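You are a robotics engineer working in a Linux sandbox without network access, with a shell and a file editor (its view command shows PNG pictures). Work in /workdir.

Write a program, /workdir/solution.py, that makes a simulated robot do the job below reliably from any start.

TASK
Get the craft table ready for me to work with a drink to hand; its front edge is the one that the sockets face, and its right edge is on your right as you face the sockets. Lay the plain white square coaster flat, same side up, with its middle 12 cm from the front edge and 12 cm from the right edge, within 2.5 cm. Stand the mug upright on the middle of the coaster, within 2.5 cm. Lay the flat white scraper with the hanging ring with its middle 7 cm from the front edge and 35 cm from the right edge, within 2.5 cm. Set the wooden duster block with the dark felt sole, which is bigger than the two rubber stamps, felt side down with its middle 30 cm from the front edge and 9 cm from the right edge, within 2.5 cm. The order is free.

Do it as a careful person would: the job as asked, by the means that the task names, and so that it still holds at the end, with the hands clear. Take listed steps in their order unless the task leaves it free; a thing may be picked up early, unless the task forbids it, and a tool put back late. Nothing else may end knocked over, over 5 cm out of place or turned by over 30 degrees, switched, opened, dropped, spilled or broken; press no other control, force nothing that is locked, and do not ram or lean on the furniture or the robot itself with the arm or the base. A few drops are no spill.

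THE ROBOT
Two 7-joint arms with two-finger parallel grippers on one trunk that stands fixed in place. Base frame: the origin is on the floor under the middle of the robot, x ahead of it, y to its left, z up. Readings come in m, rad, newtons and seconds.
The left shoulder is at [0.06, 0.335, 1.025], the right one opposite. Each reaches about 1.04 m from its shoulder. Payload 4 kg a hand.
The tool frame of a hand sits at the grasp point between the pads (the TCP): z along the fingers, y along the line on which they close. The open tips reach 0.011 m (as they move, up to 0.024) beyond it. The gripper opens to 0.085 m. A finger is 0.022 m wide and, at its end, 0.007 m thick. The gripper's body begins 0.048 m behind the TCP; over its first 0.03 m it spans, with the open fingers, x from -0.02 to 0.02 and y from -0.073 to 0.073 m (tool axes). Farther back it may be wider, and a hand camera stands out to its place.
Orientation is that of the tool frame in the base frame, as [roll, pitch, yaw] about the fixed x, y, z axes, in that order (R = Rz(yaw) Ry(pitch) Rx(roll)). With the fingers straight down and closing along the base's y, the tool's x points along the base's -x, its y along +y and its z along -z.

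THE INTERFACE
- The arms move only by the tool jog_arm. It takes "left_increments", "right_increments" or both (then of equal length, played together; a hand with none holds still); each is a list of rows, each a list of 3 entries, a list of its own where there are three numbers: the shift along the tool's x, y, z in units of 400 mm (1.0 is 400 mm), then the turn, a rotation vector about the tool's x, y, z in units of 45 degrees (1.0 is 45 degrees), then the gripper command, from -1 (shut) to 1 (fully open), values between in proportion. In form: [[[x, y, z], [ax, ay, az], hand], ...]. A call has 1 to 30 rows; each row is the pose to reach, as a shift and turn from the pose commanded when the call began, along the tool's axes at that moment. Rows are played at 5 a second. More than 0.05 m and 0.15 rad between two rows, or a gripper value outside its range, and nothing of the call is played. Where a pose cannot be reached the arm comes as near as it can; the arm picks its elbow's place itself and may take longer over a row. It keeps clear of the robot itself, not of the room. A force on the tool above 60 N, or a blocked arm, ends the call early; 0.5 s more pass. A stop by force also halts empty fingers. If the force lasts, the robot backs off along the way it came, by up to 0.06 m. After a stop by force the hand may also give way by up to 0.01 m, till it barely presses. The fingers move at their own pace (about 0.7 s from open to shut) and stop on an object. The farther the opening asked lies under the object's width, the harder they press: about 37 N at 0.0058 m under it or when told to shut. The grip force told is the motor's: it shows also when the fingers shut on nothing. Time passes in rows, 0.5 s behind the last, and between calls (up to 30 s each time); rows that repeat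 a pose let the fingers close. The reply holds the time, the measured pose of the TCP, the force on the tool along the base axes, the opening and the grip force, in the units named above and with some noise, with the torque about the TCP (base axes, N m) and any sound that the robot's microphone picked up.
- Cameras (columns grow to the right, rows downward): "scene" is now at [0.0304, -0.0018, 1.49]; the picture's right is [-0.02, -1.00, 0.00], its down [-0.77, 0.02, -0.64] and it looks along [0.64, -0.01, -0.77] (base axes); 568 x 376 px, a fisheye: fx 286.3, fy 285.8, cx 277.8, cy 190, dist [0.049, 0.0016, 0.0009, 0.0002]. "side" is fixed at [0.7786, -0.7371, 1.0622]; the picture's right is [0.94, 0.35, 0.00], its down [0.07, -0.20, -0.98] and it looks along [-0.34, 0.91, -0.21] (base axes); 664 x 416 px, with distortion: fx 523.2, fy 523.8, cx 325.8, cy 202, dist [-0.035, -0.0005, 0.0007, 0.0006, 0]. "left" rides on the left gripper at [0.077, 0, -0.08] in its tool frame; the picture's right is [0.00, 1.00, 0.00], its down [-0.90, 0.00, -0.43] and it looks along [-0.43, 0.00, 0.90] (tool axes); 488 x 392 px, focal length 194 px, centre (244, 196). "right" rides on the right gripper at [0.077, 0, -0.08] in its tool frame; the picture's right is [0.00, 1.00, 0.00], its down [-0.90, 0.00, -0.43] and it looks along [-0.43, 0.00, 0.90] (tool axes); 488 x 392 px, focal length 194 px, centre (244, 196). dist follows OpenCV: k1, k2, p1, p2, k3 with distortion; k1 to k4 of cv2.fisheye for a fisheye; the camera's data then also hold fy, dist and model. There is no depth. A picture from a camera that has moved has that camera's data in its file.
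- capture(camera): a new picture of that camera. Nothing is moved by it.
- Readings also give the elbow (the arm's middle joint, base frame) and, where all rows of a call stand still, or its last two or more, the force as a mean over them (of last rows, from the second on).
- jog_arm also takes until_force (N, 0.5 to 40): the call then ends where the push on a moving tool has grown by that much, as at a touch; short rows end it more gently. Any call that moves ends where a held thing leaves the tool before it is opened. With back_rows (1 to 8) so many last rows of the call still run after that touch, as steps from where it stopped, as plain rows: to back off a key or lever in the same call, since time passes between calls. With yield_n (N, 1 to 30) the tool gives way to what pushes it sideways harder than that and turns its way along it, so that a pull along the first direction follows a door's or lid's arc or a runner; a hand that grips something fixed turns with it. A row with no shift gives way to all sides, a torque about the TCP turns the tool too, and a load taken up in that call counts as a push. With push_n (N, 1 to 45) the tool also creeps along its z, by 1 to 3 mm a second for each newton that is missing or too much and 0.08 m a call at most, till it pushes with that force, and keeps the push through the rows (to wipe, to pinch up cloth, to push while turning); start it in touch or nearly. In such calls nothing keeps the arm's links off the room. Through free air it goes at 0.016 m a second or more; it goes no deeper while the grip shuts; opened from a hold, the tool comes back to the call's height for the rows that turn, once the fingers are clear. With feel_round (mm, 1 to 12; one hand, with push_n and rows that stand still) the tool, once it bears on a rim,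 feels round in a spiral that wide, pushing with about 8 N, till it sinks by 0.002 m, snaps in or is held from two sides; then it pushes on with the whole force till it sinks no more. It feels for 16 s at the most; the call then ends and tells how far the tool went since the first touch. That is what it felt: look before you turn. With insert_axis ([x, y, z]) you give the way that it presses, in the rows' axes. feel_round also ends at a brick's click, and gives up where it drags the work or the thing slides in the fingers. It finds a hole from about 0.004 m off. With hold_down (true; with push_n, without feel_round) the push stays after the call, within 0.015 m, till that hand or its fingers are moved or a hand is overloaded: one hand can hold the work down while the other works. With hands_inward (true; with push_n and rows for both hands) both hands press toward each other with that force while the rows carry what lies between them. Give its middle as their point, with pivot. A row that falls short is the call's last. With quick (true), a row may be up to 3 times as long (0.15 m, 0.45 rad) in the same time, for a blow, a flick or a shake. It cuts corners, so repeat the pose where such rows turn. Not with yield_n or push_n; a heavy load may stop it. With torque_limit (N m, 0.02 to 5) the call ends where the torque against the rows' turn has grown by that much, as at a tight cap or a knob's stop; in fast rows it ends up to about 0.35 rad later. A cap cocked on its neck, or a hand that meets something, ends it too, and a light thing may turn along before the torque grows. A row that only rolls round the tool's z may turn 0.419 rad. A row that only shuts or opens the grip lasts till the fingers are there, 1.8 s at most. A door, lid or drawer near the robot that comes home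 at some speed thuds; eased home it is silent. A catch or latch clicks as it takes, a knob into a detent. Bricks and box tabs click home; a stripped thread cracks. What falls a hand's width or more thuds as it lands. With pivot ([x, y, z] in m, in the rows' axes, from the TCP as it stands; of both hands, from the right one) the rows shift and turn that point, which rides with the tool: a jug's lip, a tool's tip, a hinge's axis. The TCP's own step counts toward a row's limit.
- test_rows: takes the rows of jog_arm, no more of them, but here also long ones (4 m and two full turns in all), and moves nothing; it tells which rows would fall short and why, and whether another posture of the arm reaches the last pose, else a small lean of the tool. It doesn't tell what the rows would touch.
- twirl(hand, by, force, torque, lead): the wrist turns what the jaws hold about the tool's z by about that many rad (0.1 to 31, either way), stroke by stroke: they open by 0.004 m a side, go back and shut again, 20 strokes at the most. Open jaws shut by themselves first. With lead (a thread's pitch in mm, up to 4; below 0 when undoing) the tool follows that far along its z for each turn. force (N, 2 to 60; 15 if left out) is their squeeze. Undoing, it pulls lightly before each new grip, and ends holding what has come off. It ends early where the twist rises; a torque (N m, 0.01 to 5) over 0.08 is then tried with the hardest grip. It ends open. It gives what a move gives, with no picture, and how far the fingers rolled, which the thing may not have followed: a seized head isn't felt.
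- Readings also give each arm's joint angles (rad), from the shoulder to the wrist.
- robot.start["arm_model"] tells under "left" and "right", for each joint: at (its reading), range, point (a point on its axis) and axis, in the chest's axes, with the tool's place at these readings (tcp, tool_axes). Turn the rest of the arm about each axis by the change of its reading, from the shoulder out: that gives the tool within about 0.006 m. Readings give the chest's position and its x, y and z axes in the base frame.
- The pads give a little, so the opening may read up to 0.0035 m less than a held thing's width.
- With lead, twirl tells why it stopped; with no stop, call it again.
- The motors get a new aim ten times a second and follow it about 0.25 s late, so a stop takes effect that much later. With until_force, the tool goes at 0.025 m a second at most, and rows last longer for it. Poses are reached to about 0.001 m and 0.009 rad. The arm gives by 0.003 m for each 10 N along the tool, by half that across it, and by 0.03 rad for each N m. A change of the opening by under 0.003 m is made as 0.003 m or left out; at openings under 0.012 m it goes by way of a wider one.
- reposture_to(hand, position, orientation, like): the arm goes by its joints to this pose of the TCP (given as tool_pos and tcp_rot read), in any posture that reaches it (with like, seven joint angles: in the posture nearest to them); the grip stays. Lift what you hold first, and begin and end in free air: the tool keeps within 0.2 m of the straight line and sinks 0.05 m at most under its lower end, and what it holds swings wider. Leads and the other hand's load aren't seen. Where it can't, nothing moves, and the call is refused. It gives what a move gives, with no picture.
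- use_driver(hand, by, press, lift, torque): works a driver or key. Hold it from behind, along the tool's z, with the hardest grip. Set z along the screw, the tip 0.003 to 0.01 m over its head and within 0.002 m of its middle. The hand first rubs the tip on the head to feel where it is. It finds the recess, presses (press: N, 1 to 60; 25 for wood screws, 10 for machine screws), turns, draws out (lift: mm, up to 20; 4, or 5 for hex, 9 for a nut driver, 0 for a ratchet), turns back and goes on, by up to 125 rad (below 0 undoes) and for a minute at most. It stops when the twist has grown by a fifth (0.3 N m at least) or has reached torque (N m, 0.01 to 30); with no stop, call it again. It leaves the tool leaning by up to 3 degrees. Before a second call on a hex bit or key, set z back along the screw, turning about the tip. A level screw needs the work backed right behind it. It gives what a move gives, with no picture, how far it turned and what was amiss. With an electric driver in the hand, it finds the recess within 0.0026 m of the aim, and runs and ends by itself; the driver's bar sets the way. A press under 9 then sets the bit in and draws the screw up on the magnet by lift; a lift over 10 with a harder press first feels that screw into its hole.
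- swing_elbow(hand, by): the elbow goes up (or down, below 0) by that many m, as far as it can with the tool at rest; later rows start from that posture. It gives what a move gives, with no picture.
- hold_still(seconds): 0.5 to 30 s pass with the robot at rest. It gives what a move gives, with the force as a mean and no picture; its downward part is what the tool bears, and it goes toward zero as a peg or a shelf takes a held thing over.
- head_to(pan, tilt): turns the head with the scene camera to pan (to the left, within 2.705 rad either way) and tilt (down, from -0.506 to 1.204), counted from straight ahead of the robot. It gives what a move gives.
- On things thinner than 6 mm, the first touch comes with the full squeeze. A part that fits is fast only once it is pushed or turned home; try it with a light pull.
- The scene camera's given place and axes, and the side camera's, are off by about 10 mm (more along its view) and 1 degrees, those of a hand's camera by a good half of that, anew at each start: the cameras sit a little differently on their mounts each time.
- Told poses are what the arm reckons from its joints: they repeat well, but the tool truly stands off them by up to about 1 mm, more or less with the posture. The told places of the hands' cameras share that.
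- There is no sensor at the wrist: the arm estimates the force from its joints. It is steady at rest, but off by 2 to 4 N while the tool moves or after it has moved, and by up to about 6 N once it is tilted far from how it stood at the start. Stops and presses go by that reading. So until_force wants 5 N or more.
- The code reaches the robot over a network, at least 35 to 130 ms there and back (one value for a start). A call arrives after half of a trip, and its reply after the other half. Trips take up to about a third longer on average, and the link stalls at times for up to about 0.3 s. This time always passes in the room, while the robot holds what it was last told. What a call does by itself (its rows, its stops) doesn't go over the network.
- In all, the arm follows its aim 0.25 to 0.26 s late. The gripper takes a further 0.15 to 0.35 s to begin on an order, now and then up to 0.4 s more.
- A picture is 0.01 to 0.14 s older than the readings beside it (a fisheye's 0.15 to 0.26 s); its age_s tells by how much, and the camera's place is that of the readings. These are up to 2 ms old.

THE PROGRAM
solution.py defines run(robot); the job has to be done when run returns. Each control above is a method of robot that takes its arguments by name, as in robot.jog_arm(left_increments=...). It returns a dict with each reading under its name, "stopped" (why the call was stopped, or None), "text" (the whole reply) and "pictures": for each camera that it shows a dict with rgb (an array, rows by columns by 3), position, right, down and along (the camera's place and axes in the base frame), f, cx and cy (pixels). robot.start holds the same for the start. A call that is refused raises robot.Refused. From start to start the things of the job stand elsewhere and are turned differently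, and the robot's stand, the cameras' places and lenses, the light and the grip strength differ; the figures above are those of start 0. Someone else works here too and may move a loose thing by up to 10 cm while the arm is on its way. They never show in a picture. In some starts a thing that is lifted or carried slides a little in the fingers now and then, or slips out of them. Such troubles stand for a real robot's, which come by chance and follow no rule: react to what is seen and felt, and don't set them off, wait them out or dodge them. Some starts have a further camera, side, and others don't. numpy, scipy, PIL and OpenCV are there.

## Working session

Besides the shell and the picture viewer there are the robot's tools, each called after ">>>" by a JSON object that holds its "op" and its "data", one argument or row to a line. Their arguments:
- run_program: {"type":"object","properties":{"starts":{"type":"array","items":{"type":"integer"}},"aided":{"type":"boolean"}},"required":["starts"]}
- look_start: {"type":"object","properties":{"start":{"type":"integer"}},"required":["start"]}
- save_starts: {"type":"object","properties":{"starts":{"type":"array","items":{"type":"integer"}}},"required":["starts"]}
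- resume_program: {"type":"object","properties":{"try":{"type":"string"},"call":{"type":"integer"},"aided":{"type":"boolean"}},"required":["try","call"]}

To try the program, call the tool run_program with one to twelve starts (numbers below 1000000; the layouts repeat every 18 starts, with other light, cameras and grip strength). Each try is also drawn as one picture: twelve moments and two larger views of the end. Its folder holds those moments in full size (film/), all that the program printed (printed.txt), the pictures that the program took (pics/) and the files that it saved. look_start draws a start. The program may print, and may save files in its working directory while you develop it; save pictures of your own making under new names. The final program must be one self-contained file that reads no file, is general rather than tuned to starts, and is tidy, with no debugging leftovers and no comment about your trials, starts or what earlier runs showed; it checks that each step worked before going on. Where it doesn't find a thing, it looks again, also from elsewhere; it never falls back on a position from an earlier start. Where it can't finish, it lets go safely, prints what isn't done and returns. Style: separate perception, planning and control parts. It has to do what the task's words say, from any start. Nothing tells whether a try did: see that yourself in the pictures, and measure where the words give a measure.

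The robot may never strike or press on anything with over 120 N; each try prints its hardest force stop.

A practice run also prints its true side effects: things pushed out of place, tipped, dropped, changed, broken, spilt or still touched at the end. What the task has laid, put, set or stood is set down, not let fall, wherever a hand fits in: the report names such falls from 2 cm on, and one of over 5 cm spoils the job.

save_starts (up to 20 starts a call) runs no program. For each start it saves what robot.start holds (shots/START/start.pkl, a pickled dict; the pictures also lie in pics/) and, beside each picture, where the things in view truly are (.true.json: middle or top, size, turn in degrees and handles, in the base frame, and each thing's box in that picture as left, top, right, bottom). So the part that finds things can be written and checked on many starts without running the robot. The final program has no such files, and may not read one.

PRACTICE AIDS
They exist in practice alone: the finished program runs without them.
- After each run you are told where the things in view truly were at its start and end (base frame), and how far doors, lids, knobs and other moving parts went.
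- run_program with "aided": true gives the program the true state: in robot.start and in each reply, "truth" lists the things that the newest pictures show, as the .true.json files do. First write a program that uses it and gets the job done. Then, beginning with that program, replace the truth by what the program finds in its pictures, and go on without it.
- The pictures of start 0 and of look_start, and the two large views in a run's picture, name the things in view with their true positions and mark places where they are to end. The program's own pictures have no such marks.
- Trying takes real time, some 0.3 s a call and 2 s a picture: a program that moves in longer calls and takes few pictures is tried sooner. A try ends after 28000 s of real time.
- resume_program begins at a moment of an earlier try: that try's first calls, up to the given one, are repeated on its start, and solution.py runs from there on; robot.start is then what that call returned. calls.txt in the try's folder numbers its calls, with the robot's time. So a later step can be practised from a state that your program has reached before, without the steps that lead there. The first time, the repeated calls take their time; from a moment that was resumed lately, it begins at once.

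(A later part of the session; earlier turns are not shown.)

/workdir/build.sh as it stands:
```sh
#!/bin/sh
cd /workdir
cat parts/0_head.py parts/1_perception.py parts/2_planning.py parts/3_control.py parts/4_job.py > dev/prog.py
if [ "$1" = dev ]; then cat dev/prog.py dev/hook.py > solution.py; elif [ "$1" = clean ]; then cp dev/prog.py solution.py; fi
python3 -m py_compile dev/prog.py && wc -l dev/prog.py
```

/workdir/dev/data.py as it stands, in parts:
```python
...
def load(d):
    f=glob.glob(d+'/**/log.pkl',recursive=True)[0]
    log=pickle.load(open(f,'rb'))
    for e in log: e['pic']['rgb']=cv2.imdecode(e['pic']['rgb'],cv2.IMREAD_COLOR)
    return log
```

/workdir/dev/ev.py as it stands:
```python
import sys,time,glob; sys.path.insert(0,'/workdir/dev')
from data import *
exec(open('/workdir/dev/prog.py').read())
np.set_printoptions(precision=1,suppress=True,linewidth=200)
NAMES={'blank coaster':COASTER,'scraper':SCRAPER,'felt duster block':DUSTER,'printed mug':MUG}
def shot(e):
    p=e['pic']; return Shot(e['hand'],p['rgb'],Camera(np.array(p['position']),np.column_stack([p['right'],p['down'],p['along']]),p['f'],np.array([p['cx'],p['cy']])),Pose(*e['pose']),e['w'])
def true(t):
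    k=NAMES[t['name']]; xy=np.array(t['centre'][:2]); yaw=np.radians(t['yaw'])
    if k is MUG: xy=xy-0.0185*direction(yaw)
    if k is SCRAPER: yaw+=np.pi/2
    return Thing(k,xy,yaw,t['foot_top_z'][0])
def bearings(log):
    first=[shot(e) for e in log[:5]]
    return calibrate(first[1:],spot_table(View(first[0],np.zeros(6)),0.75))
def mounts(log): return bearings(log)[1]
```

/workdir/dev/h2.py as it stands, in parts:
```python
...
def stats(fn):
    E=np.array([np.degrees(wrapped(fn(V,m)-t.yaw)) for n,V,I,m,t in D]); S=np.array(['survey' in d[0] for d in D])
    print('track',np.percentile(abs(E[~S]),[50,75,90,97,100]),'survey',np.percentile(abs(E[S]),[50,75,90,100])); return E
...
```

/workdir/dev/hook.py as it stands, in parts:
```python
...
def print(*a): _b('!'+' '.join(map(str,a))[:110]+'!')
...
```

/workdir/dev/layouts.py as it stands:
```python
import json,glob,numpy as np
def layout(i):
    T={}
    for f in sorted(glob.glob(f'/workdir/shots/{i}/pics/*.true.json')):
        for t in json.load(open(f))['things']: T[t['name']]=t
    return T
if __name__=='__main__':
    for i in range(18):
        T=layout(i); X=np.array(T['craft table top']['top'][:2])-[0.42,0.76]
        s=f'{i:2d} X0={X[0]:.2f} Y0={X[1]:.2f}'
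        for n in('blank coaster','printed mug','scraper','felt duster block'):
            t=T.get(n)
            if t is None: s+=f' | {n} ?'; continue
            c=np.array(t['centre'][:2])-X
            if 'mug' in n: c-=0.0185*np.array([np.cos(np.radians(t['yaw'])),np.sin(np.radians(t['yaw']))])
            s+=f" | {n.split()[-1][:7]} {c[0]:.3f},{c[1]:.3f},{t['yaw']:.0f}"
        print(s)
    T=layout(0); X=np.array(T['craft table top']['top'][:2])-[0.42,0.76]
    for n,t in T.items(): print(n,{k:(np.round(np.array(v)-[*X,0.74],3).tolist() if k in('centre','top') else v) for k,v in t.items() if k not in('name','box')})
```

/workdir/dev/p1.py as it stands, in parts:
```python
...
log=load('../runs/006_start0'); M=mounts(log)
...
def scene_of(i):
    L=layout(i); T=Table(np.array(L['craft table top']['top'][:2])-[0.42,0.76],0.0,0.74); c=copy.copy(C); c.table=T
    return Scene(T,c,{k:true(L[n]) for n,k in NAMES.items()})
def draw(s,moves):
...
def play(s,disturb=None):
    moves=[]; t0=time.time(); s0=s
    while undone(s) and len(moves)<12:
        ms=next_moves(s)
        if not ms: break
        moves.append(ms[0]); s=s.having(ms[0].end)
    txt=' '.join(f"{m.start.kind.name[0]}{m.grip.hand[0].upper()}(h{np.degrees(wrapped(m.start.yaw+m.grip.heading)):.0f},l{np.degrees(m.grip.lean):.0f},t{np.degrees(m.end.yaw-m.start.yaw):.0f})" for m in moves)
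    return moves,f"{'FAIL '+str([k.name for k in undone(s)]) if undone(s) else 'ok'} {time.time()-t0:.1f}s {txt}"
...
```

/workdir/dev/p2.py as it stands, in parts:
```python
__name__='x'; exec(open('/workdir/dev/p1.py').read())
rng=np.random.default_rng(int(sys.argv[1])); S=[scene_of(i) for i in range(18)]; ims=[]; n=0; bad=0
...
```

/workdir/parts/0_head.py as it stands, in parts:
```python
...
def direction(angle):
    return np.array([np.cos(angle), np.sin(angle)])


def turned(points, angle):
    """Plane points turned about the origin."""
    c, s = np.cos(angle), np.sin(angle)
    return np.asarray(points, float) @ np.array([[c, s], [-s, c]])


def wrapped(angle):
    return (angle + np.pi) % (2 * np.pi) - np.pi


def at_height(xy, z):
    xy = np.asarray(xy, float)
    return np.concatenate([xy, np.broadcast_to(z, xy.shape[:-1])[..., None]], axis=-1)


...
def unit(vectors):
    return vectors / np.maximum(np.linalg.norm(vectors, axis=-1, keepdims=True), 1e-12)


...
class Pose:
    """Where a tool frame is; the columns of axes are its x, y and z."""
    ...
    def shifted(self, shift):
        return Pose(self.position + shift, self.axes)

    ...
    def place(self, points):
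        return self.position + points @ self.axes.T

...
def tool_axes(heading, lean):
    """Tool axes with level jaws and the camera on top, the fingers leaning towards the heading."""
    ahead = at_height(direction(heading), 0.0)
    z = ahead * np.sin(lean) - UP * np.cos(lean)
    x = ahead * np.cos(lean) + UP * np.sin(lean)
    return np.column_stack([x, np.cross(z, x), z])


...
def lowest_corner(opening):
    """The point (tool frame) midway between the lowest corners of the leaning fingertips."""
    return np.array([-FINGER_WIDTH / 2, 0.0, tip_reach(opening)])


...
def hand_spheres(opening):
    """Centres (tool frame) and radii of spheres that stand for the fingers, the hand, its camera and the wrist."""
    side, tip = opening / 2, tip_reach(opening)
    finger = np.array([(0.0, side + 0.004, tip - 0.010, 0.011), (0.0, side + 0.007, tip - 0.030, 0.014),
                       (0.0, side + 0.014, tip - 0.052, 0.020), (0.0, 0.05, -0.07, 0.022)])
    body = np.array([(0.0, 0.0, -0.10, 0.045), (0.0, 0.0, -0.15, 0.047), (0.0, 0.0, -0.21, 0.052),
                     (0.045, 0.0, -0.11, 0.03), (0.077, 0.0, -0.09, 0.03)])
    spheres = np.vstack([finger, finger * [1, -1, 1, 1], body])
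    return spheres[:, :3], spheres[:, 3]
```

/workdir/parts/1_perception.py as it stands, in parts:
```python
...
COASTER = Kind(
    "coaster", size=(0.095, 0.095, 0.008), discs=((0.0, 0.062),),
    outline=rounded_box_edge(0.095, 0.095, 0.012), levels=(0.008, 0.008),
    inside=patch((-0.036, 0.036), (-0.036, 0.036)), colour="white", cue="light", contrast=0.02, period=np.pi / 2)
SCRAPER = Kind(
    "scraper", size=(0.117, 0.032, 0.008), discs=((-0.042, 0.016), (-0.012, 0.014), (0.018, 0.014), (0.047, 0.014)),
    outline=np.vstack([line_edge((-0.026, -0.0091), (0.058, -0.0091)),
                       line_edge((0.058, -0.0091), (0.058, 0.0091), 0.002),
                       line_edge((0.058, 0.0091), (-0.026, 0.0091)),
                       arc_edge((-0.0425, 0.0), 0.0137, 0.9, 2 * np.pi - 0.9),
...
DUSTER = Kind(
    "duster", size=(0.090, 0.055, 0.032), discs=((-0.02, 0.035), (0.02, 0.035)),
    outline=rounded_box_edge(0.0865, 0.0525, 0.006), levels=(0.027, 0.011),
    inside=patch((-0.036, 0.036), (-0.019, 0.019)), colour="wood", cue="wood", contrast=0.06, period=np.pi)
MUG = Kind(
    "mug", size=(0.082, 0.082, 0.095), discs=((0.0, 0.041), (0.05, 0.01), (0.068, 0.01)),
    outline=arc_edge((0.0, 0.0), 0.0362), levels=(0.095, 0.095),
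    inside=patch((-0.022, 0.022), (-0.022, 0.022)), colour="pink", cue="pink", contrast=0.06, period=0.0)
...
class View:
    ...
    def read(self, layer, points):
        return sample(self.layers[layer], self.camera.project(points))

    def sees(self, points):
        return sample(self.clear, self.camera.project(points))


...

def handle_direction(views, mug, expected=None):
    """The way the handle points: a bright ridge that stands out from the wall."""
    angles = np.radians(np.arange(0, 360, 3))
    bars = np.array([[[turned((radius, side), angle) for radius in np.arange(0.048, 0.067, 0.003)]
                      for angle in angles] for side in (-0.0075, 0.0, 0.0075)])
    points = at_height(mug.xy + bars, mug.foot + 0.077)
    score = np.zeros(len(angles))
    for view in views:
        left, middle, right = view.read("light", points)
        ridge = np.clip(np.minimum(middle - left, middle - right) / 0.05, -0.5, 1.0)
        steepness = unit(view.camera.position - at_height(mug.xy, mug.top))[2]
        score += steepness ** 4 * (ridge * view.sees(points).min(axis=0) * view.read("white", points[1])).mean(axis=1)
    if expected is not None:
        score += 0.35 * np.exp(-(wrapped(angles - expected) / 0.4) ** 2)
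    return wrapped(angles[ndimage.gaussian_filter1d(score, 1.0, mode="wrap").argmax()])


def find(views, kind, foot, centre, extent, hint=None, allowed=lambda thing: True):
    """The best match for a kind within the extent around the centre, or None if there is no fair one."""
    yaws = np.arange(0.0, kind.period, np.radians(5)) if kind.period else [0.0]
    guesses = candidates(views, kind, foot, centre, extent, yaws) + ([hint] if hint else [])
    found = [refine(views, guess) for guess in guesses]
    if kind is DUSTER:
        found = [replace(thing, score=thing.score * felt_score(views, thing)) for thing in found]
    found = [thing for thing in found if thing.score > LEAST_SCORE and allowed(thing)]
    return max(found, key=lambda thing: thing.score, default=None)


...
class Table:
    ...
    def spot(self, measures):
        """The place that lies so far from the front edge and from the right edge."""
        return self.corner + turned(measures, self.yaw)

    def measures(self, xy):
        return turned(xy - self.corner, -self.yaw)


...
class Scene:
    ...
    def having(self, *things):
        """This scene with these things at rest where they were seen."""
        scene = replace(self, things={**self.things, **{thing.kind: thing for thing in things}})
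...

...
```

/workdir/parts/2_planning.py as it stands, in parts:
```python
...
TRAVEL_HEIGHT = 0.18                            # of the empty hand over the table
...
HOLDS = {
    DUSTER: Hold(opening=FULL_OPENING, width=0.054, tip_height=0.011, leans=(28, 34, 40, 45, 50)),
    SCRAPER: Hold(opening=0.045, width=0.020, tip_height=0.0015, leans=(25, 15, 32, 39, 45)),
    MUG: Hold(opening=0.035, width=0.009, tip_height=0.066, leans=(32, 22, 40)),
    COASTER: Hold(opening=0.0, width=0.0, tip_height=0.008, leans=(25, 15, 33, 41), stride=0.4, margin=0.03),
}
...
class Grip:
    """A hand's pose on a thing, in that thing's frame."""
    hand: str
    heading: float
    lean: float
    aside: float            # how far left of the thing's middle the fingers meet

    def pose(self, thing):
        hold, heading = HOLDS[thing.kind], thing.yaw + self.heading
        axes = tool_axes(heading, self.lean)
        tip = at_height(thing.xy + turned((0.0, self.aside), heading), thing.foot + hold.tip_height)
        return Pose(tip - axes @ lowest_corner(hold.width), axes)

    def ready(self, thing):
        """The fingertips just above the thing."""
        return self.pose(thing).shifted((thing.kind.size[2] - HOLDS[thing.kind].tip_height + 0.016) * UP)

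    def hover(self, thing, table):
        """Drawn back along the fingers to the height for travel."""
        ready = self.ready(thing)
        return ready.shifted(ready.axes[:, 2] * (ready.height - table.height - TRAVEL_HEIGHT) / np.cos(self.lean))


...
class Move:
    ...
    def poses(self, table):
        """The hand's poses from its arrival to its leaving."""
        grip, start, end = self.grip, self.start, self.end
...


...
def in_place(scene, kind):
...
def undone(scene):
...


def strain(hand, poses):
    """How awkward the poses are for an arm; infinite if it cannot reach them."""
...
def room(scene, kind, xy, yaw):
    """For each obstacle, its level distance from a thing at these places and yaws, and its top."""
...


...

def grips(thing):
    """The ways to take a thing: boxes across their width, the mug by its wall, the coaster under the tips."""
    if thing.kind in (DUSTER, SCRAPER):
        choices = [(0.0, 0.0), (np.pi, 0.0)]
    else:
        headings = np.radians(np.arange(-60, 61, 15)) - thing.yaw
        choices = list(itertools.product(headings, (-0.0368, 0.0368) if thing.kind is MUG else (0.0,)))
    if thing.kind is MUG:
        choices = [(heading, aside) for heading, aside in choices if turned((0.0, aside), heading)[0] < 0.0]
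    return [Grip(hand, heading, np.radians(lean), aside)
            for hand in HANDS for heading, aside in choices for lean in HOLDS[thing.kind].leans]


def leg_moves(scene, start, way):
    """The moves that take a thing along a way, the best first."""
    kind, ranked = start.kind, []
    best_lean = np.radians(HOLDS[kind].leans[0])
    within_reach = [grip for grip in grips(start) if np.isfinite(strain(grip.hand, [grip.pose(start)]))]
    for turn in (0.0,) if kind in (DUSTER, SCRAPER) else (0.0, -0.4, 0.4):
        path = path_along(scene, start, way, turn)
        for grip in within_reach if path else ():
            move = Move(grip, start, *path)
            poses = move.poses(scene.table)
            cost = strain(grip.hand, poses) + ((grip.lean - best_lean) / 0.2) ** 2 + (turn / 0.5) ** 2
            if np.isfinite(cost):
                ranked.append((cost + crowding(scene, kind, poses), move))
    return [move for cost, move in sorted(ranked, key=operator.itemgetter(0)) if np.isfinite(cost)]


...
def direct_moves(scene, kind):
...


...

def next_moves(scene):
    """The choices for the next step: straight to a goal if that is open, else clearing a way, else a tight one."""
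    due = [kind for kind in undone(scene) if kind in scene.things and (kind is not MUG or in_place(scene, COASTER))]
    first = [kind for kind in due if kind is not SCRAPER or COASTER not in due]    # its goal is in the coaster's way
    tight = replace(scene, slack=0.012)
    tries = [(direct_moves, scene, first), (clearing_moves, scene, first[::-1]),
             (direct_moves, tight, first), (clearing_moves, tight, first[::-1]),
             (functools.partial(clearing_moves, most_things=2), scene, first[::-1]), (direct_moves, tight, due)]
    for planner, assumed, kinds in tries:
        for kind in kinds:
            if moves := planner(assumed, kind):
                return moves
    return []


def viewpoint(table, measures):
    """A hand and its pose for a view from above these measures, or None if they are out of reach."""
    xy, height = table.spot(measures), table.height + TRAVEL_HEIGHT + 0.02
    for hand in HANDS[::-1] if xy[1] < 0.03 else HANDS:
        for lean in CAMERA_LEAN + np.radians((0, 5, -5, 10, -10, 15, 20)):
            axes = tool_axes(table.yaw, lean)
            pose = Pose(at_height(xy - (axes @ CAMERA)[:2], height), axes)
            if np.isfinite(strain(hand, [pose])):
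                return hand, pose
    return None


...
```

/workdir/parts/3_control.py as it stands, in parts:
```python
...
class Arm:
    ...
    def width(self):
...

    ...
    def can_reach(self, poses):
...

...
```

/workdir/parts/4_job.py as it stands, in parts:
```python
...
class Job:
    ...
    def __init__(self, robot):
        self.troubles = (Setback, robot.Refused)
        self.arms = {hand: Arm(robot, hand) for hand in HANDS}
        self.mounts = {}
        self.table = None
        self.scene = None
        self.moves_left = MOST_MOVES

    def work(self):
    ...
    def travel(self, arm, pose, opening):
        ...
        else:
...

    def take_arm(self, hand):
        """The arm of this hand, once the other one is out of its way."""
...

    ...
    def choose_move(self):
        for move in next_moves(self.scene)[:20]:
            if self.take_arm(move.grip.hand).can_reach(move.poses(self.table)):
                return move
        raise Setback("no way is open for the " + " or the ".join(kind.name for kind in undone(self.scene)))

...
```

```bash
cd /workdir/dev; cat > h4.py <<'E'
__name__='x'; sys_argv=None; exec(open('/workdir/dev/h2.py').read())
def make(flanks,mid,radii,prior,low):
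    def f(views,mug,expected=None):
        angles=np.radians(np.arange(0,360,3))
        sides=np.array([-np.array(flanks),mid,flanks])
        pts=np.array([turned(np.stack(np.broadcast_arrays(radii,sides[...,None]),axis=-1),a) for a in angles])  # angle, 3, k, r, 2
        points=at_height(mug.xy+pts,mug.foot+0.077)
        score=np.zeros(len(angles))
        for view in views:
            light=view.read('light',points)
            ridge=light[:,1].mean(axis=1)-light[:,::2].min(axis=2).max(axis=1)
            w=view.sees(points).min(axis=(1,2))*view.read('white',points[:,1]).mean(axis=1)
            steep=unit(view.camera.position-at_height(mug.xy,mug.top))[2]
            score+=steep**4*(np.clip(ridge/0.06,low,1)*w).mean(axis=1)
        if expected is not None: score+=prior*np.exp(-(wrapped(angles-expected)/0.4)**2)
        return wrapped(angles[ndimage.gaussian_filter1d(score,1.0,mode='wrap').argmax()])
    return f
rng=np.random.default_rng(0); N={id(d[3]):d[4].yaw+rng.normal(0,0.05) for d in D}
def both(f):
    stats(f); return stats(lambda V,m:f(V,m,None if len(V)>1 else N[id(m)]))
both(handle_direction)
for fl,mid,rad,pr,low in [((0.0045,0.006,0.0075),(-0.002,0,0.002),np.arange(0.048,0.067,0.003),0.35,0.0),
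   ((0.0045,0.006,0.0075),(-0.002,0,0.002),np.arange(0.048,0.067,0.003),0.35,-0.5),
   ((0.0045,0.006,0.0075),(-0.002,0,0.002),np.arange(0.046,0.067,0.003),0.5,0.0),
   ((0.005,0.0065,0.008),(-0.002,0,0.002),np.arange(0.048,0.067,0.003),0.5,0.0)]:
    print(fl,pr,low); E=both(make(fl,mid,rad,pr,low))
E
python3 h4.py
```

```text
track [ 15.   46.  129.2 142.2 162. ] survey [ 0.  0.  3. 24.]
track [ 1.  3. 15. 18. 33.] survey [ 0.  0.  3. 24.]
(0.0045, 0.006, 0.0075) 0.35 0.0
track [  1.   26.  135.2 151.5 170. ] survey [ 0.  0. 24. 39.]
track [ 1.   2.   6.2 11.6 30. ] survey [ 0.  0. 24. 39.]
(0.0045, 0.006, 0.0075) 0.35 -0.5
track [  1.   33.  113.2 141.1 157. ] survey [ 0.  0.  3. 24.]
track [ 1.  2.  3. 15. 18.] survey [ 0.  0.  3. 24.]
(0.0045, 0.006, 0.0075) 0.5 0.0
track [  1.   33.  120.4 156.6 170. ] survey [  0.   0.  33. 123.]
track [ 1.  2.  3.  8. 11.] survey [  0.   0.  33. 123.]
(0.005, 0.0065, 0.008) 0.5 0.0
track [  1.   34.  140.2 156.6 170. ] survey [ 0.  0. 24. 39.]
track [ 1.   2.   3.  10.1 12. ] survey [ 0.  0. 24. 39.]
```

```bash
cd /workdir/dev; python3 - <<'E'
s=open('h4.py').read()
s=s[:s.index('both(handle_direction)')]+'''
for fl,mid,rad,pr,low in [((0.0045,0.006,0.0075),(-0.002,0,0.002),np.arange(0.048,0.067,0.003),0.5,-0.5),
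   ((0.0045,0.006,0.0075),(-0.002,0,0.002),np.arange(0.048,0.067,0.003),0.6,-0.3),
   ((0.005,0.0075),(-0.001,0.001),np.arange(0.048,0.067,0.003),0.5,-0.5),
   ((0.005,0.0075),(-0.002,0.002),np.arange(0.048,0.067,0.003),0.5,-0.5)]:
    print(fl,pr,low); E=both(make(fl,mid,rad,pr,low))
'''
open('h5.py','w').write(s)
E
python3 h5.py
```

```text
(0.0045, 0.006, 0.0075) 0.5 -0.5
track [  1.   33.  113.2 141.1 157. ] survey [ 0.  0.  3. 24.]
track [ 1.   2.   3.   7.6 15. ] survey [ 0.  0.  3. 24.]
(0.0045, 0.006, 0.0075) 0.6 -0.3
track [  1.   30.  114.6 143.1 157. ] survey [ 0.  0.  3. 24.]
track [ 0.   1.   3.   7.6 15. ] survey [ 0.  0.  3. 24.]
(0.005, 0.0075) 0.5 -0.5
track [  1.   36.  113.2 140.6 157. ] survey [ 0.  0.  3. 24.]
track [ 1.   2.   3.   7.6 15. ] survey [ 0.  0.  3. 24.]
(0.005, 0.0075) 0.5 -0.5
track [  1.   37.  113.2 139.6 157. ] survey [ 0.  0.  3. 24.]
track [ 1.  1.  3.  4. 18.] survey [ 0.  0.  3. 24.]
```

```bash
cd /workdir; python3 - <<'E'
f='parts/1_perception.py'; s=open(f).read()
a=s.index('def handle_direction'); b=s.index('def find(')
s=s[:a]+'''def handle_direction(views, mug, expected=None):
    """The way the handle points: a bright ridge between darker flanks that stands out from the wall."""
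    angles = np.radians(np.arange(0, 360, 3))
    across = np.array([(-0.0075, -0.005), (-0.002, 0.002), (0.005, 0.0075)])    # a flank, the ridge, a flank
    probes = np.stack(np.broadcast_arrays(np.arange(0.048, 0.067, 0.003)[:, None, None], across), axis=-1)
    points = np.array([at_height(mug.xy + turned(probes, angle), mug.foot + 0.077) for angle in angles])
    score = np.zeros(len(angles))
    for view in views:
        light = view.read("light", points)
        ridge = light[:, :, 1].mean(axis=2) - light[:, :, ::2].min(axis=3).max(axis=2)
        weight = view.sees(points).min(axis=(2, 3)) * view.read("white", points[:, :, 1]).mean(axis=2)
        steepness = unit(view.camera.position - at_height(mug.xy, mug.top))[2]
        score += steepness ** 4 * (np.clip(ridge / 0.06, -0.5, 1.0) * weight).mean(axis=1)
    if expected is not None:
        score += 0.5 * np.exp(-(wrapped(angles - expected) / 0.4) ** 2)
    return wrapped(angles[ndimage.gaussian_filter1d(score, 1.0, mode="wrap").argmax()])


'''+s[b:]
open(f,'w').write(s)
s=open('dev/h4.py').read()
open('dev/h5.py','w').write(s[:s.index('both(handle_direction)')]+'both(handle_direction)\n')
E
./build.sh dev; cd dev; python3 h5.py
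```

```text
1343 dev/prog.py
track [  1.   37.  113.2 139.6 157. ] survey [ 0.  0.  3. 24.]
track [ 1.  1.  3.  4. 18.] survey [ 0.  0.  3. 24.]
```

```bash
cd /workdir/dev; cat > disp.py <<'E'
import sys,glob,pickle,numpy as np
for d in sorted(glob.glob('../runs/0[01]*/log.pkl')):
    if len(sys.argv)>1 and not any(a in d for a in sys.argv[1:]): continue
    try: log=pickle.load(open(d,'rb'))
    except Exception: continue
    if not isinstance(log,list) or 'known' not in log[-1] or 'craft table top' not in log[-1]['known']: continue
    X=np.array(log[-1]['known']['craft table top']['top'][:2])-[0.42,0.76]
    for i,e in enumerate(log):
        if e['tag']=='track':
            n={'mug':'printed mug','duster':'felt duster block','coaster':'blank coaster','scraper':'scraper'}[e['kind']]
            a,b=log[i-1]['known'].get(n),e['known'].get(n)
            if a and b:
                c=np.array(b['centre'][:2]); dd=c-a['centre'][:2]
                if np.linalg.norm(dd)>0.015 and np.linalg.norm(c-e['expected'][0])>(0.035 if e['kind']=='mug' else 0.015): print(d[8:-8],e['n'],e['kind'],np.round((a['centre'][:2]-X)*1000),'+',np.round(dd*1000),'turn',b['yaw']-a['yaw'],'tcp z',round(e['pose'][0][2]-0.74,3))
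E
python3 disp.py; sed -n 1,40p p1.py
```

```text
006_start0 35 mug [ 83. 357.] + [-12. -71.] turn -1.0 tcp z 0.137
007_start37 79 mug [175. 407.] + [39. 72.] turn 2.0 tcp z 0.138
007_start38 43 duster [320. 275.] + [88. 31.] turn 1.0 tcp z 0.074
007_start42 18 duster [315. 265.] + [85. 11.] turn 1.0 tcp z 0.075
008_start47 70 coaster [ 81. 481.] + [31. 57.] turn -2.0 tcp z 0.053
008_start50 18 duster [315. 265.] + [61. 18.] turn 1.0 tcp z 0.07
009_start31 18 duster [315. 265.] + [72. -5.] turn 0.0 tcp z 0.072
009_start52 18 duster [315. 265.] + [72.  0.] turn 0.0 tcp z 0.072
009_start52 22 duster [387. 265.] + [19.  0.] turn 0.0 tcp z 0.181
exec(open('/workdir/dev/ev.py').read())
from layouts import layout
log=load('../runs/006_start0'); M=mounts(log)
X=np.array(log[-1]['known']['craft table top']['top'][:2])-[0.42,0.76]
sv=log[:5]; V=[View(shot(e),M[e['hand']]) for e in sv]
T=Table(X,0.0,0.74); C=Clutter(V,T,recognise(V,T,{}))
def scene_of(i):
    L=layout(i); T=Table(np.array(L['craft table top']['top'][:2])-[0.42,0.76],0.0,0.74); c=copy.copy(C); c.table=T
    return Scene(T,c,{k:true(L[n]) for n,k in NAMES.items()})
def draw(s,moves):
    G=0.0025*np.moveaxis(np.indices((170,400)),0,-1)-[0.02,0.02]; xy=s.table.spot(G); im=np.full((170,400,3),255,np.uint8)
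    im[G.min(-1)<0]=120
    for gap,top in s.obstacles(xy,None): im[gap<0]=200 if is_flat(s,top) else 150
    px=lambda p:tuple(int(a) for a in ((s.table.measures(p)+0.02)/0.0025)[::-1])
    for m in moves:
        col=(0,0,255) if m.grip.hand=='right' else (255,0,0)
        for a,b in itertools.pairwise(m.path): cv2.line(im,px(a.xy),px(b.xy),col,1)
        e=np.abs(m.end.gap(xy))<0.0013; im[e]=col
        for t in(m.start,m.end):
            p=m.grip.pose(t); cv2.line(im,px(p.position[:2]),px(p.place(WRIST*0.3)[:2]),(0,150,0),2)
    return np.ascontiguousarray(im[::-1,::-1])
def play(s,disturb=None):
    moves=[]; t0=time.time(); s0=s
    while undone(s) and len(moves)<12:
        ms=next_moves(s)
        if not ms: break
        moves.append(ms[0]); s=s.having(ms[0].end)
    txt=' '.join(f"{m.start.kind.name[0]}{m.grip.hand[0].upper()}(h{np.degrees(wrapped(m.start.yaw+m.grip.heading)):.0f},l{np.degrees(m.grip.lean):.0f},t{np.degrees(m.end.yaw-m.start.yaw):.0f})" for m in moves)
    return moves,f"{'FAIL '+str([k.name for k in undone(s)]) if undone(s) else 'ok'} {time.time()-t0:.1f}s {txt}"
if __name__=='__main__':
    ims=[]
    for i in range(18):
        s=scene_of(i); moves,txt=play(s); print(i,txt); im=draw(s,moves); cv2.putText(im,str(i),(3,15),0,0.5,(0,0,0)); ims.append(im)
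    cv2.imwrite('t.png',np.vstack([np.hstack(ims[k:k+3]) for k in range(0,18,3)]))
```

```bash
cd /workdir/dev; cat > p3.py <<'E'
__name__='x'; exec(open('/workdir/dev/p1.py').read())
seen=set()
for i in range(18):
    s=scene_of(i); key=tuple(np.round(s.table.corner,2))
    if key in seen: continue
    seen.add(key); row=[]
    for r,a in itertools.product((0.08,0.1),(-40,-20,0,20,35)):
        t=s.things[DUSTER]; t=replace(t,xy=t.xy+r*direction(np.radians(a))); s2=s.having(t)
        ms=direct_moves(s2,DUSTER); tag=''
        if not ms: ms=direct_moves(replace(s2,slack=0.012),DUSTER); tag='t'
        row.append(f"{tag}{ms[0].grip.hand[0]}{np.degrees(ms[0].grip.lean):.0f}" if ms else '---')
    print(i,key,' '.join(f'{x:5s}' for x in row))
E
python3 p3.py; python3 - <<'E'
import json,glob
for f in sorted(glob.glob('/workdir/shots/0/*.true.json'))[:4]:
    for t in json.load(open(f)) if isinstance(json.load(open(f)),list) else json.load(open(f)).get('things',[]):
        if 'press' in t['name'] or 'table' in t['name']: print(f[-20:],{k:v for k,v in t.items() if k!='box'})
E
```

```text
0 (np.float64(0.45), np.float64(-0.35)) r34   r40   r40   r40   r34   r40   r45   r50   r45   r40  
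1 (np.float64(0.45), np.float64(-0.4)) r34   r40   r40   r40   r34   r40   r45   r45   r45   r40  
2 (np.float64(0.4), np.float64(-0.4)) r34   r40   r40   r40   r34   r40   r45   r45   r45   r40  
4 (np.float64(0.45), np.float64(-0.25)) r40   r40   r45   r40   r40   r40   r45   r50   r45   r40  
5 (np.float64(0.55), np.float64(-0.3)) r40   r45   r50   ---   ---   r45   r50   ---   ---   ---  
6 (np.float64(0.55), np.float64(-0.35)) r40   r45   r45   r45   tr45  r45   r50   r50   ---   r50  
7 (np.float64(0.55), np.float64(-0.45)) r40   r40   r45   r40   r40   r45   r50   r50   r45   r45  
10 (np.float64(0.4), np.float64(-0.3)) r34   r40   r40   r40   r34   r40   r45   r45   r45   r40  
13 (np.float64(0.5), np.float64(-0.4)) r40   r40   r45   r40   r34   r40   r45   r50   r45   r40  
14 (np.float64(0.5), np.float64(-0.35)) r40   r40   r45   r40   r34   r40   r45   r50   r45   r40  
16 (np.float64(0.4), np.float64(-0.35)) r34   r40   r40   r40   r34   r40   r45   r45   r45   r40  
17 (np.float64(0.6), np.float64(-0.25)) ---   ---   ---   ---   ---   ---   ---   ---   ---   ---  
```

```bash
cd /workdir; cp -r parts dev/parts_v1; python3 - <<'E'
def sub(f,a,b):
    s=open(f).read(); assert s.count(a)==1,(f,a,s.count(a)); open(f,'w').write(s.replace(a,b))
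P='parts/2_planning.py'
sub(P,'leans=(28, 34, 40, 45, 50))','leans=(28, 34, 40, 45, 50, 57, 64, 70))')
sub(P,'leans=(25, 15, 32, 39, 45))','leans=(25, 15, 32, 39, 45, 52, 60))')
sub(P,'leans=(32, 22, 40))','leans=(32, 22, 40, 48))')
sub(P,'leans=(25, 15, 33, 41), stride','leans=(25, 15, 33, 41, 50), stride')
sub(P,'''    hand: str
    heading: float
    lean: float
    aside: float            # how far left of the thing's middle the fingers meet

    def pose(self, thing):
        hold, heading = HOLDS[thing.kind], thing.yaw + self.heading
        axes = tool_axes(heading, self.lean)
        tip = at_height(thing.xy + turned((0.0, self.aside), heading), thing.foot + hold.tip_height)
        return Pose(tip - axes @ lowest_corner(hold.width), axes)
''','''    hand: str
    lean: float
    heading: float
    spot: np.ndarray        # where the fingertips meet
    drawback: float = 0.0   # the cost of being less sure than the plain grip

    def pose(self, thing):
        hold, axes = HOLDS[thing.kind], tool_axes(thing.yaw + self.heading, self.lean)
        return Pose(thing.place(self.spot, thing.foot + hold.tip_height) - axes @ lowest_corner(hold.width), axes)
''')
sub(P,'''        """Drawn back along the fingers to the height for travel."""
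        ready = self.ready(thing)
        return ready.shifted(ready.axes[:, 2] * (ready.height - table.height - TRAVEL_HEIGHT) / np.cos(self.lean))
''','''        """Drawn up and back to the height for travel."""
        ready = self.ready(thing)
        slant = at_height(-np.tan(min(self.lean, np.pi / 4)) * direction(thing.yaw + self.heading), 1.0)
        return ready.shifted((table.height + TRAVEL_HEIGHT - ready.height) * slant)
''')
s=open(P).read(); a=s.index('def grips('); b=s.index('def leg_moves')
s=s[:a]+'''def grips(thing):
    """The ways to take a thing: the coaster under the tips, the mug by its wall, the others across their width.

    For a long reach the jaws may come a little askew, and take the duster nearer its end.
    """
    headings = np.radians(np.arange(-60, 61, 15)) - thing.yaw
    if thing.kind is COASTER:
        choices = [(heading, np.zeros(2)) for heading in headings]
    elif thing.kind is MUG:
        choices = [(heading, turned((0.0, aside), heading)) for heading in headings for aside in (-0.0368, 0.0368)]
        choices = [(heading, spot) for heading, spot in choices if spot[0] < 0.0]    # away from the handle
    else:
        shorts = (0.0, 0.02) if thing.kind is DUSTER else (0.0,)
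        choices = [(end + skew, -short * direction(end), 30 * abs(skew) + 200 * short)
                   for end in (0.0, np.pi) for skew in (0.0, -0.25, 0.25) for short in shorts]
    return [Grip(hand, np.radians(lean), *choice)
            for hand in HANDS for choice in choices for lean in HOLDS[thing.kind].leans]


'''+s[b:]
open(P,'w').write(s)
sub(P,'''            cost = strain(grip.hand, poses) + ((grip.lean - best_lean) / 0.2) ** 2 + (turn / 0.5) ** 2
''','''            cost = strain(grip.hand, poses) + grip.drawback + ((grip.lean - best_lean) / 0.2) ** 2 + (turn / 0.5) ** 2
''')
sub('parts/0_head.py','''(0.0, 0.0, -0.21, 0.052),
                     (0.045''','''(0.0, 0.0, -0.21, 0.052),
                     (0.0, 0.0, -0.29, 0.06), (0.045''')
sub('dev/p3.py',''':.0f}" if ms''',''':.0f}{'s' if abs(ms[0].grip.spot[0])>0 else ''}{'k' if ms[0].grip.drawback>5 else ''}" if ms''')
sub('dev/p3.py','{x:5s}','{x:6s}')
sub('dev/p3.py','print(i,key,','print(i,np.array(key)*100,')
E
./build.sh dev; cd dev; python3 p3.py; python3 p1.py | cut -c1-170
```

```text
1349 dev/prog.py
0 [ 45. -35.] r34    r40    r40    r40    r34    r40    r45    r50    r45    r40   
1 [ 45. -40.] r34    r40    r40    r40    r34    r40    r45    r50    r45    r40   
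2 [ 40. -40.] r34    r40    r40    r40    r34    r40    r45    r45    r45    r40   
4 [ 45. -25.] r40    r40    r45    r40    r40    r40    r45    r50    r45    r40   
5 [ 55. -30.] r40    r45    r50    r50k   tl57k  r45    r50    r57    l57k   tl57  
6 [ 55. -35.] r40    r45    r45    r45    tr45   r45    r50    r50    r57    r50   
7 [ 55. -45.] r40    r40    r45    r40    r40    r45    r50    r50    r45    r45   
10 [ 40. -30.] r34    r40    r40    r40    r34    r40    r45    r45    r45    r40   
13 [ 50. -40.] r40    r40    r45    r40    r34    r40    r45    r50    r45    r40   
14 [ 50. -35.] r40    r40    r45    r40    r34    r40    r45    r50    r45    r40   
16 [ 40. -35.] r34    r40    r40    r40    r34    r40    r45    r45    r45    r40   
17 [ 60. -25.] r57s   r64s   l57sk  tr64sk tl57k  r57s   r64sk  r70sk  l57sk  tl50sk
0 ok 2.4s dR(h-1,l28,t0) mL(h-30,l32,t0) cL(h-15,l25,t0) cR(h30,l25,t0) mR(h15,l32,t0) sR(h-3,l15,t0)
1 ok 1.0s dR(h-1,l28,t0) cL(h-15,l25,t0) cR(h30,l25,t-23) sR(h-3,l25,t0) mR(h15,l32,t0)
2 ok 2.7s dR(h-1,l28,t0) mL(h-30,l32,t0) cL(h-30,l25,t0) cR(h15,l15,t0) sR(h-3,l25,t0) mR(h15,l32,t0)
3 ok 1.3s dR(h-1,l28,t0) cL(h0,l25,t0) cR(h30,l25,t0) sR(h-3,l25,t0) mR(h30,l32,t0)
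4 ok 3.3s dR(h-1,l28,t0) mL(h0,l32,t0) cL(h15,l25,t-23) cL(h-30,l25,t0) sL(h-3,l25,t0) mL(h-15,l32,t-23)
5 ok 2.1s dR(h-1,l34,t0) cL(h0,l15,t0) cL(h-15,l15,t0) cR(h15,l25,t0) sR(h11,l39,t0) mL(h-30,l32,t0)
6 ok 1.0s dR(h-1,l34,t0) cL(h0,l25,t0) cR(h30,l25,t0) sR(h-3,l25,t0) mL(h-15,l40,t-23)
7 ok 3.6s dR(h-1,l34,t0) mR(h30,l32,t0) cL(h-15,l25,t0) cR(h15,l25,t0) mR(h15,l32,t0) sR(h-3,l25,t0)
8 ok 3.3s dR(h-1,l28,t0) mL(h-30,l32,t0) cL(h-15,l15,t0) cR(h30,l15,t0) mR(h15,l32,t0) sR(h-3,l15,t0)
9 ok 1.5s dR(h-1,l28,t0) cL(h0,l25,t-23) cR(h30,l25,t-23) sR(h-3,l25,t0) mL(h-15,l32,t-23)
10 ok 2.4s dR(h-1,l28,t0) mL(h-15,l22,t0) cL(h0,l15,t0) cR(h45,l25,t-23) sL(h-3,l25,t0) mL(h-30,l32,t0)
11 ok 2.3s dR(h-1,l28,t0) mL(h-30,l32,t0) cL(h0,l25,t0) cR(h30,l25,t0) mR(h15,l32,t0) sR(h-3,l15,t0)
12 ok 2.6s dR(h-1,l28,t0) mL(h-30,l32,t0) cL(h-30,l25,t0) cR(h15,l25,t0) mR(h15,l32,t0) sR(h-3,l15,t0)
13 ok 3.1s dR(h-1,l28,t0) mL(h-15,l32,t0) cL(h-15,l25,t0) cR(h15,l25,t0) sR(h-3,l25,t0) mR(h15,l32,t0)
14 ok 3.3s dR(h-1,l28,t0) mL(h-15,l32,t0) cL(h-15,l25,t0) cR(h30,l25,t0) sR(h-3,l25,t0) mR(h45,l32,t-23)
15 ok 3.0s dR(h-1,l28,t0) mR(h30,l32,t0) cL(h0,l25,t0) cR(h30,l25,t-23) mR(h15,l32,t0) sR(h-3,l15,t0)
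16 ok 2.0s dR(h-1,l28,t0) mL(h-15,l32,t0) cL(h0,l15,t0) cR(h30,l25,t0) sR(h-3,l25,t0) mR(h30,l32,t0)
17 ok 2.6s dR(h-1,l50,t0) mL(h-15,l32,t0) cL(h0,l25,t0) cL(h-30,l33,t0) mL(h-15,l32,t0) sL(h-3,l32,t0)
```

```bash
cd /workdir/dev; cat > p4.py <<'E'
__name__='x'; exec(open('/workdir/dev/p1.py').read())
part=int(sys.argv[1]); rng=np.random.default_rng(int(sys.argv[2])); n=bad=0
for i in range(17-part,-1,-2):
    s=scene_of(i); moves,_=play(s)
    for k,m in enumerate(moves):
        a0=rng.uniform(0,7)
        for a in a0+np.arange(5)*2*np.pi/5:
            t=m.start; r=rng.uniform(0.06,0.1); way=t.xy+np.linspace(0.3,1,5)[:,None]*r*direction(a); t=replace(t,xy=way[-1])
            g=min(g.min() for g,top in room(s,t.kind,way,t.yaw) if np.isfinite(top))
            if s.table.measures(t.xy).min()<0.04 or g<-0.004: continue
            s2=s.having(t); mv,txt=play(s2); n+=1
            if 'FAIL' in txt or len(mv)>len(moves)-k+3:
                bad+='FAIL' in txt; print(i,k,t.kind.name,np.round(s.table.measures(t.xy)*1000).tolist(),f'gap{g*1000:.0f}',txt,flush=True)
                if 'FAIL' in txt: cv2.imwrite(f'fail_{i}_{k}_{n}.png',draw(s2,mv))
        s=s.having(m.end)
    print('done',i,n,bad,flush=True)
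E
rm -f fail_*.png; (python3 p4.py 0 1 > p4_0.txt 2>&1 & python3 p4.py 1 1 > p4_1.txt 2>&1; wait); cat p4_?.txt | cut -c1-220
```

```text
done 17 21 0
done 15 38 0
done 13 57 0
done 11 78 0
done 9 93 0
7 5 scraper [146.0, 195.0] gap0 FAIL ['scraper'] 28.2s mR(h0,l32,t0) mR(h0,l32,t0) mR(h0,l32,t0) mR(h0,l32,t0) mR(h0,l32,t0) mR(h0,l32,t0) mR(h0,l32,t0) mR(h0,l32,t0) mR(h0,l32,t0) mR(h0,l32,t0) mR(h0,l32,t0) mR(h0,l32,t
done 7 111 1
done 5 127 1
done 3 141 1
done 1 157 1
16 4 scraper [299.0, 157.0] gap17 FAIL ['duster', 'scraper'] 6.6s mR(h30,l32,t0) dR(h-1,l28,t0) dR(h-1,l28,t0) dR(h-1,l28,t0) dR(h-1,l28,t0) dR(h-1,l28,t0) dR(h-1,l28,t0) dR(h-1,l28,t0) dR(h-1,l28,t0) dR(h-1,l28,t0) dR(h
done 16 18 1
done 14 36 1
12 5 scraper [156.0, 195.0] gap-1 FAIL ['scraper'] 31.8s mR(h15,l32,t0) mR(h15,l32,t0) mR(h15,l32,t0) mR(h15,l32,t0) mR(h15,l32,t0) mR(h15,l32,t0) mR(h15,l32,t0) mR(h15,l32,t0) mR(h15,l32,t0) mR(h15,l32,t0) mR(h15,l32,t0
done 12 55 2
10 4 scraper [303.0, 163.0] gap23 FAIL ['duster', 'scraper'] 5.3s mL(h-30,l32,t0) dR(h-1,l28,t0) dR(h-1,l28,t0) dR(h-1,l28,t0) dR(h-1,l28,t0) dR(h-1,l28,t0) dR(h-1,l28,t0) dR(h-1,l28,t0) dR(h-1,l28,t0) dR(h-1,l28,t0) dR(
done 10 74 3
done 8 92 3
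done 6 109 3
done 4 128 3
2 4 scraper [140.0, 200.0] gap5 FAIL ['scraper', 'mug'] 25.5s mR(h15,l32,t0) mR(h0,l32,t0) mR(h0,l32,t0) mR(h0,l32,t0) mR(h0,l32,t0) mR(h0,l32,t0) mR(h0,l32,t0) mR(h0,l32,t0) mR(h0,l32,t0) mR(h0,l32,t0) mR(h0,l32,t0) mR(
done 2 149 4
done 0 168 4
```

```bash
cd /workdir; python3 - <<'E'
def sub(f,a,b):
    s=open(f).read(); assert s.count(a)==1,(f,a,s.count(a)); open(f,'w').write(s.replace(a,b))
P='parts/2_planning.py'
s=open(P).read(); a=s.index('def next_moves('); b=s.index('def viewpoint(')
s=s[:a]+'''def next_moves(scene, waiting):
    """The kind that the next step serves, and the choices for that step.

    A thing that is waiting for a way to be cleared comes first.  Among the others an open way to a goal
    is best, then one that can be cleared, then a tight one.
    """
    due = [kind for kind in undone(scene) if kind in scene.things and (kind is not MUG or in_place(scene, COASTER))]
    first = [kind for kind in due if kind is not SCRAPER or COASTER not in due]    # its goal is in the coaster's way
    urgent = [kind for kind in due if kind is waiting]
    tight = replace(scene, slack=0.012)
    tries = [(direct_moves, scene, urgent), (direct_moves, tight, urgent),
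             (clearing_moves, scene, urgent), (clearing_moves, tight, urgent),
             (direct_moves, scene, first), (clearing_moves, scene, first[::-1]),
             (direct_moves, tight, first), (clearing_moves, tight, first[::-1]),
             (functools.partial(clearing_moves, most_things=2), scene, first[::-1]), (direct_moves, tight, due)]
    for planner, assumed, kinds in tries:
        for kind in kinds:
            if moves := planner(assumed, kind):
                return kind, moves
    return None, []


'''+s[b:]
open(P,'w').write(s)
J='parts/4_job.py'
sub(J,'''        self.scene = None
''','''        self.scene = None
        self.waiting = None     # the kind for which the last move was to clear a way
''')
sub(J,'''        for move in next_moves(self.scene)[:20]:
            if self.take_arm(move.grip.hand).can_reach(move.poses(self.table)):
                return move
''','''        served, moves = next_moves(self.scene, self.waiting)
        for move in moves[:20]:
            if self.take_arm(move.grip.hand).can_reach(move.poses(self.table)):
                self.waiting = None if move.start.kind is served else served
                return move
''')
sub('dev/p1.py','''        ms=next_moves(s)
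        if not ms: break
''','''        w,ms=next_moves(s,w)
        if not ms: break
        if ms[0].start.kind is w: w=None
''')
sub('dev/p1.py','s0=s\n','s0=s; w=None\n')
E
./build.sh dev; cd dev; rm -f fail_*.png; (python3 p4.py 0 1 > p4_0.txt 2>&1 & python3 p4.py 1 1 > p4_1.txt 2>&1; wait); cat p4_?.txt | grep -v "^done 1[0-9]" | cut -c1-220
```

```text
1359 dev/prog.py
done 9 93 0
done 7 111 0
done 5 127 0
done 3 141 0
done 1 157 0
done 8 92 0
done 6 109 0
done 4 128 0
done 2 149 0
done 0 168 0
```

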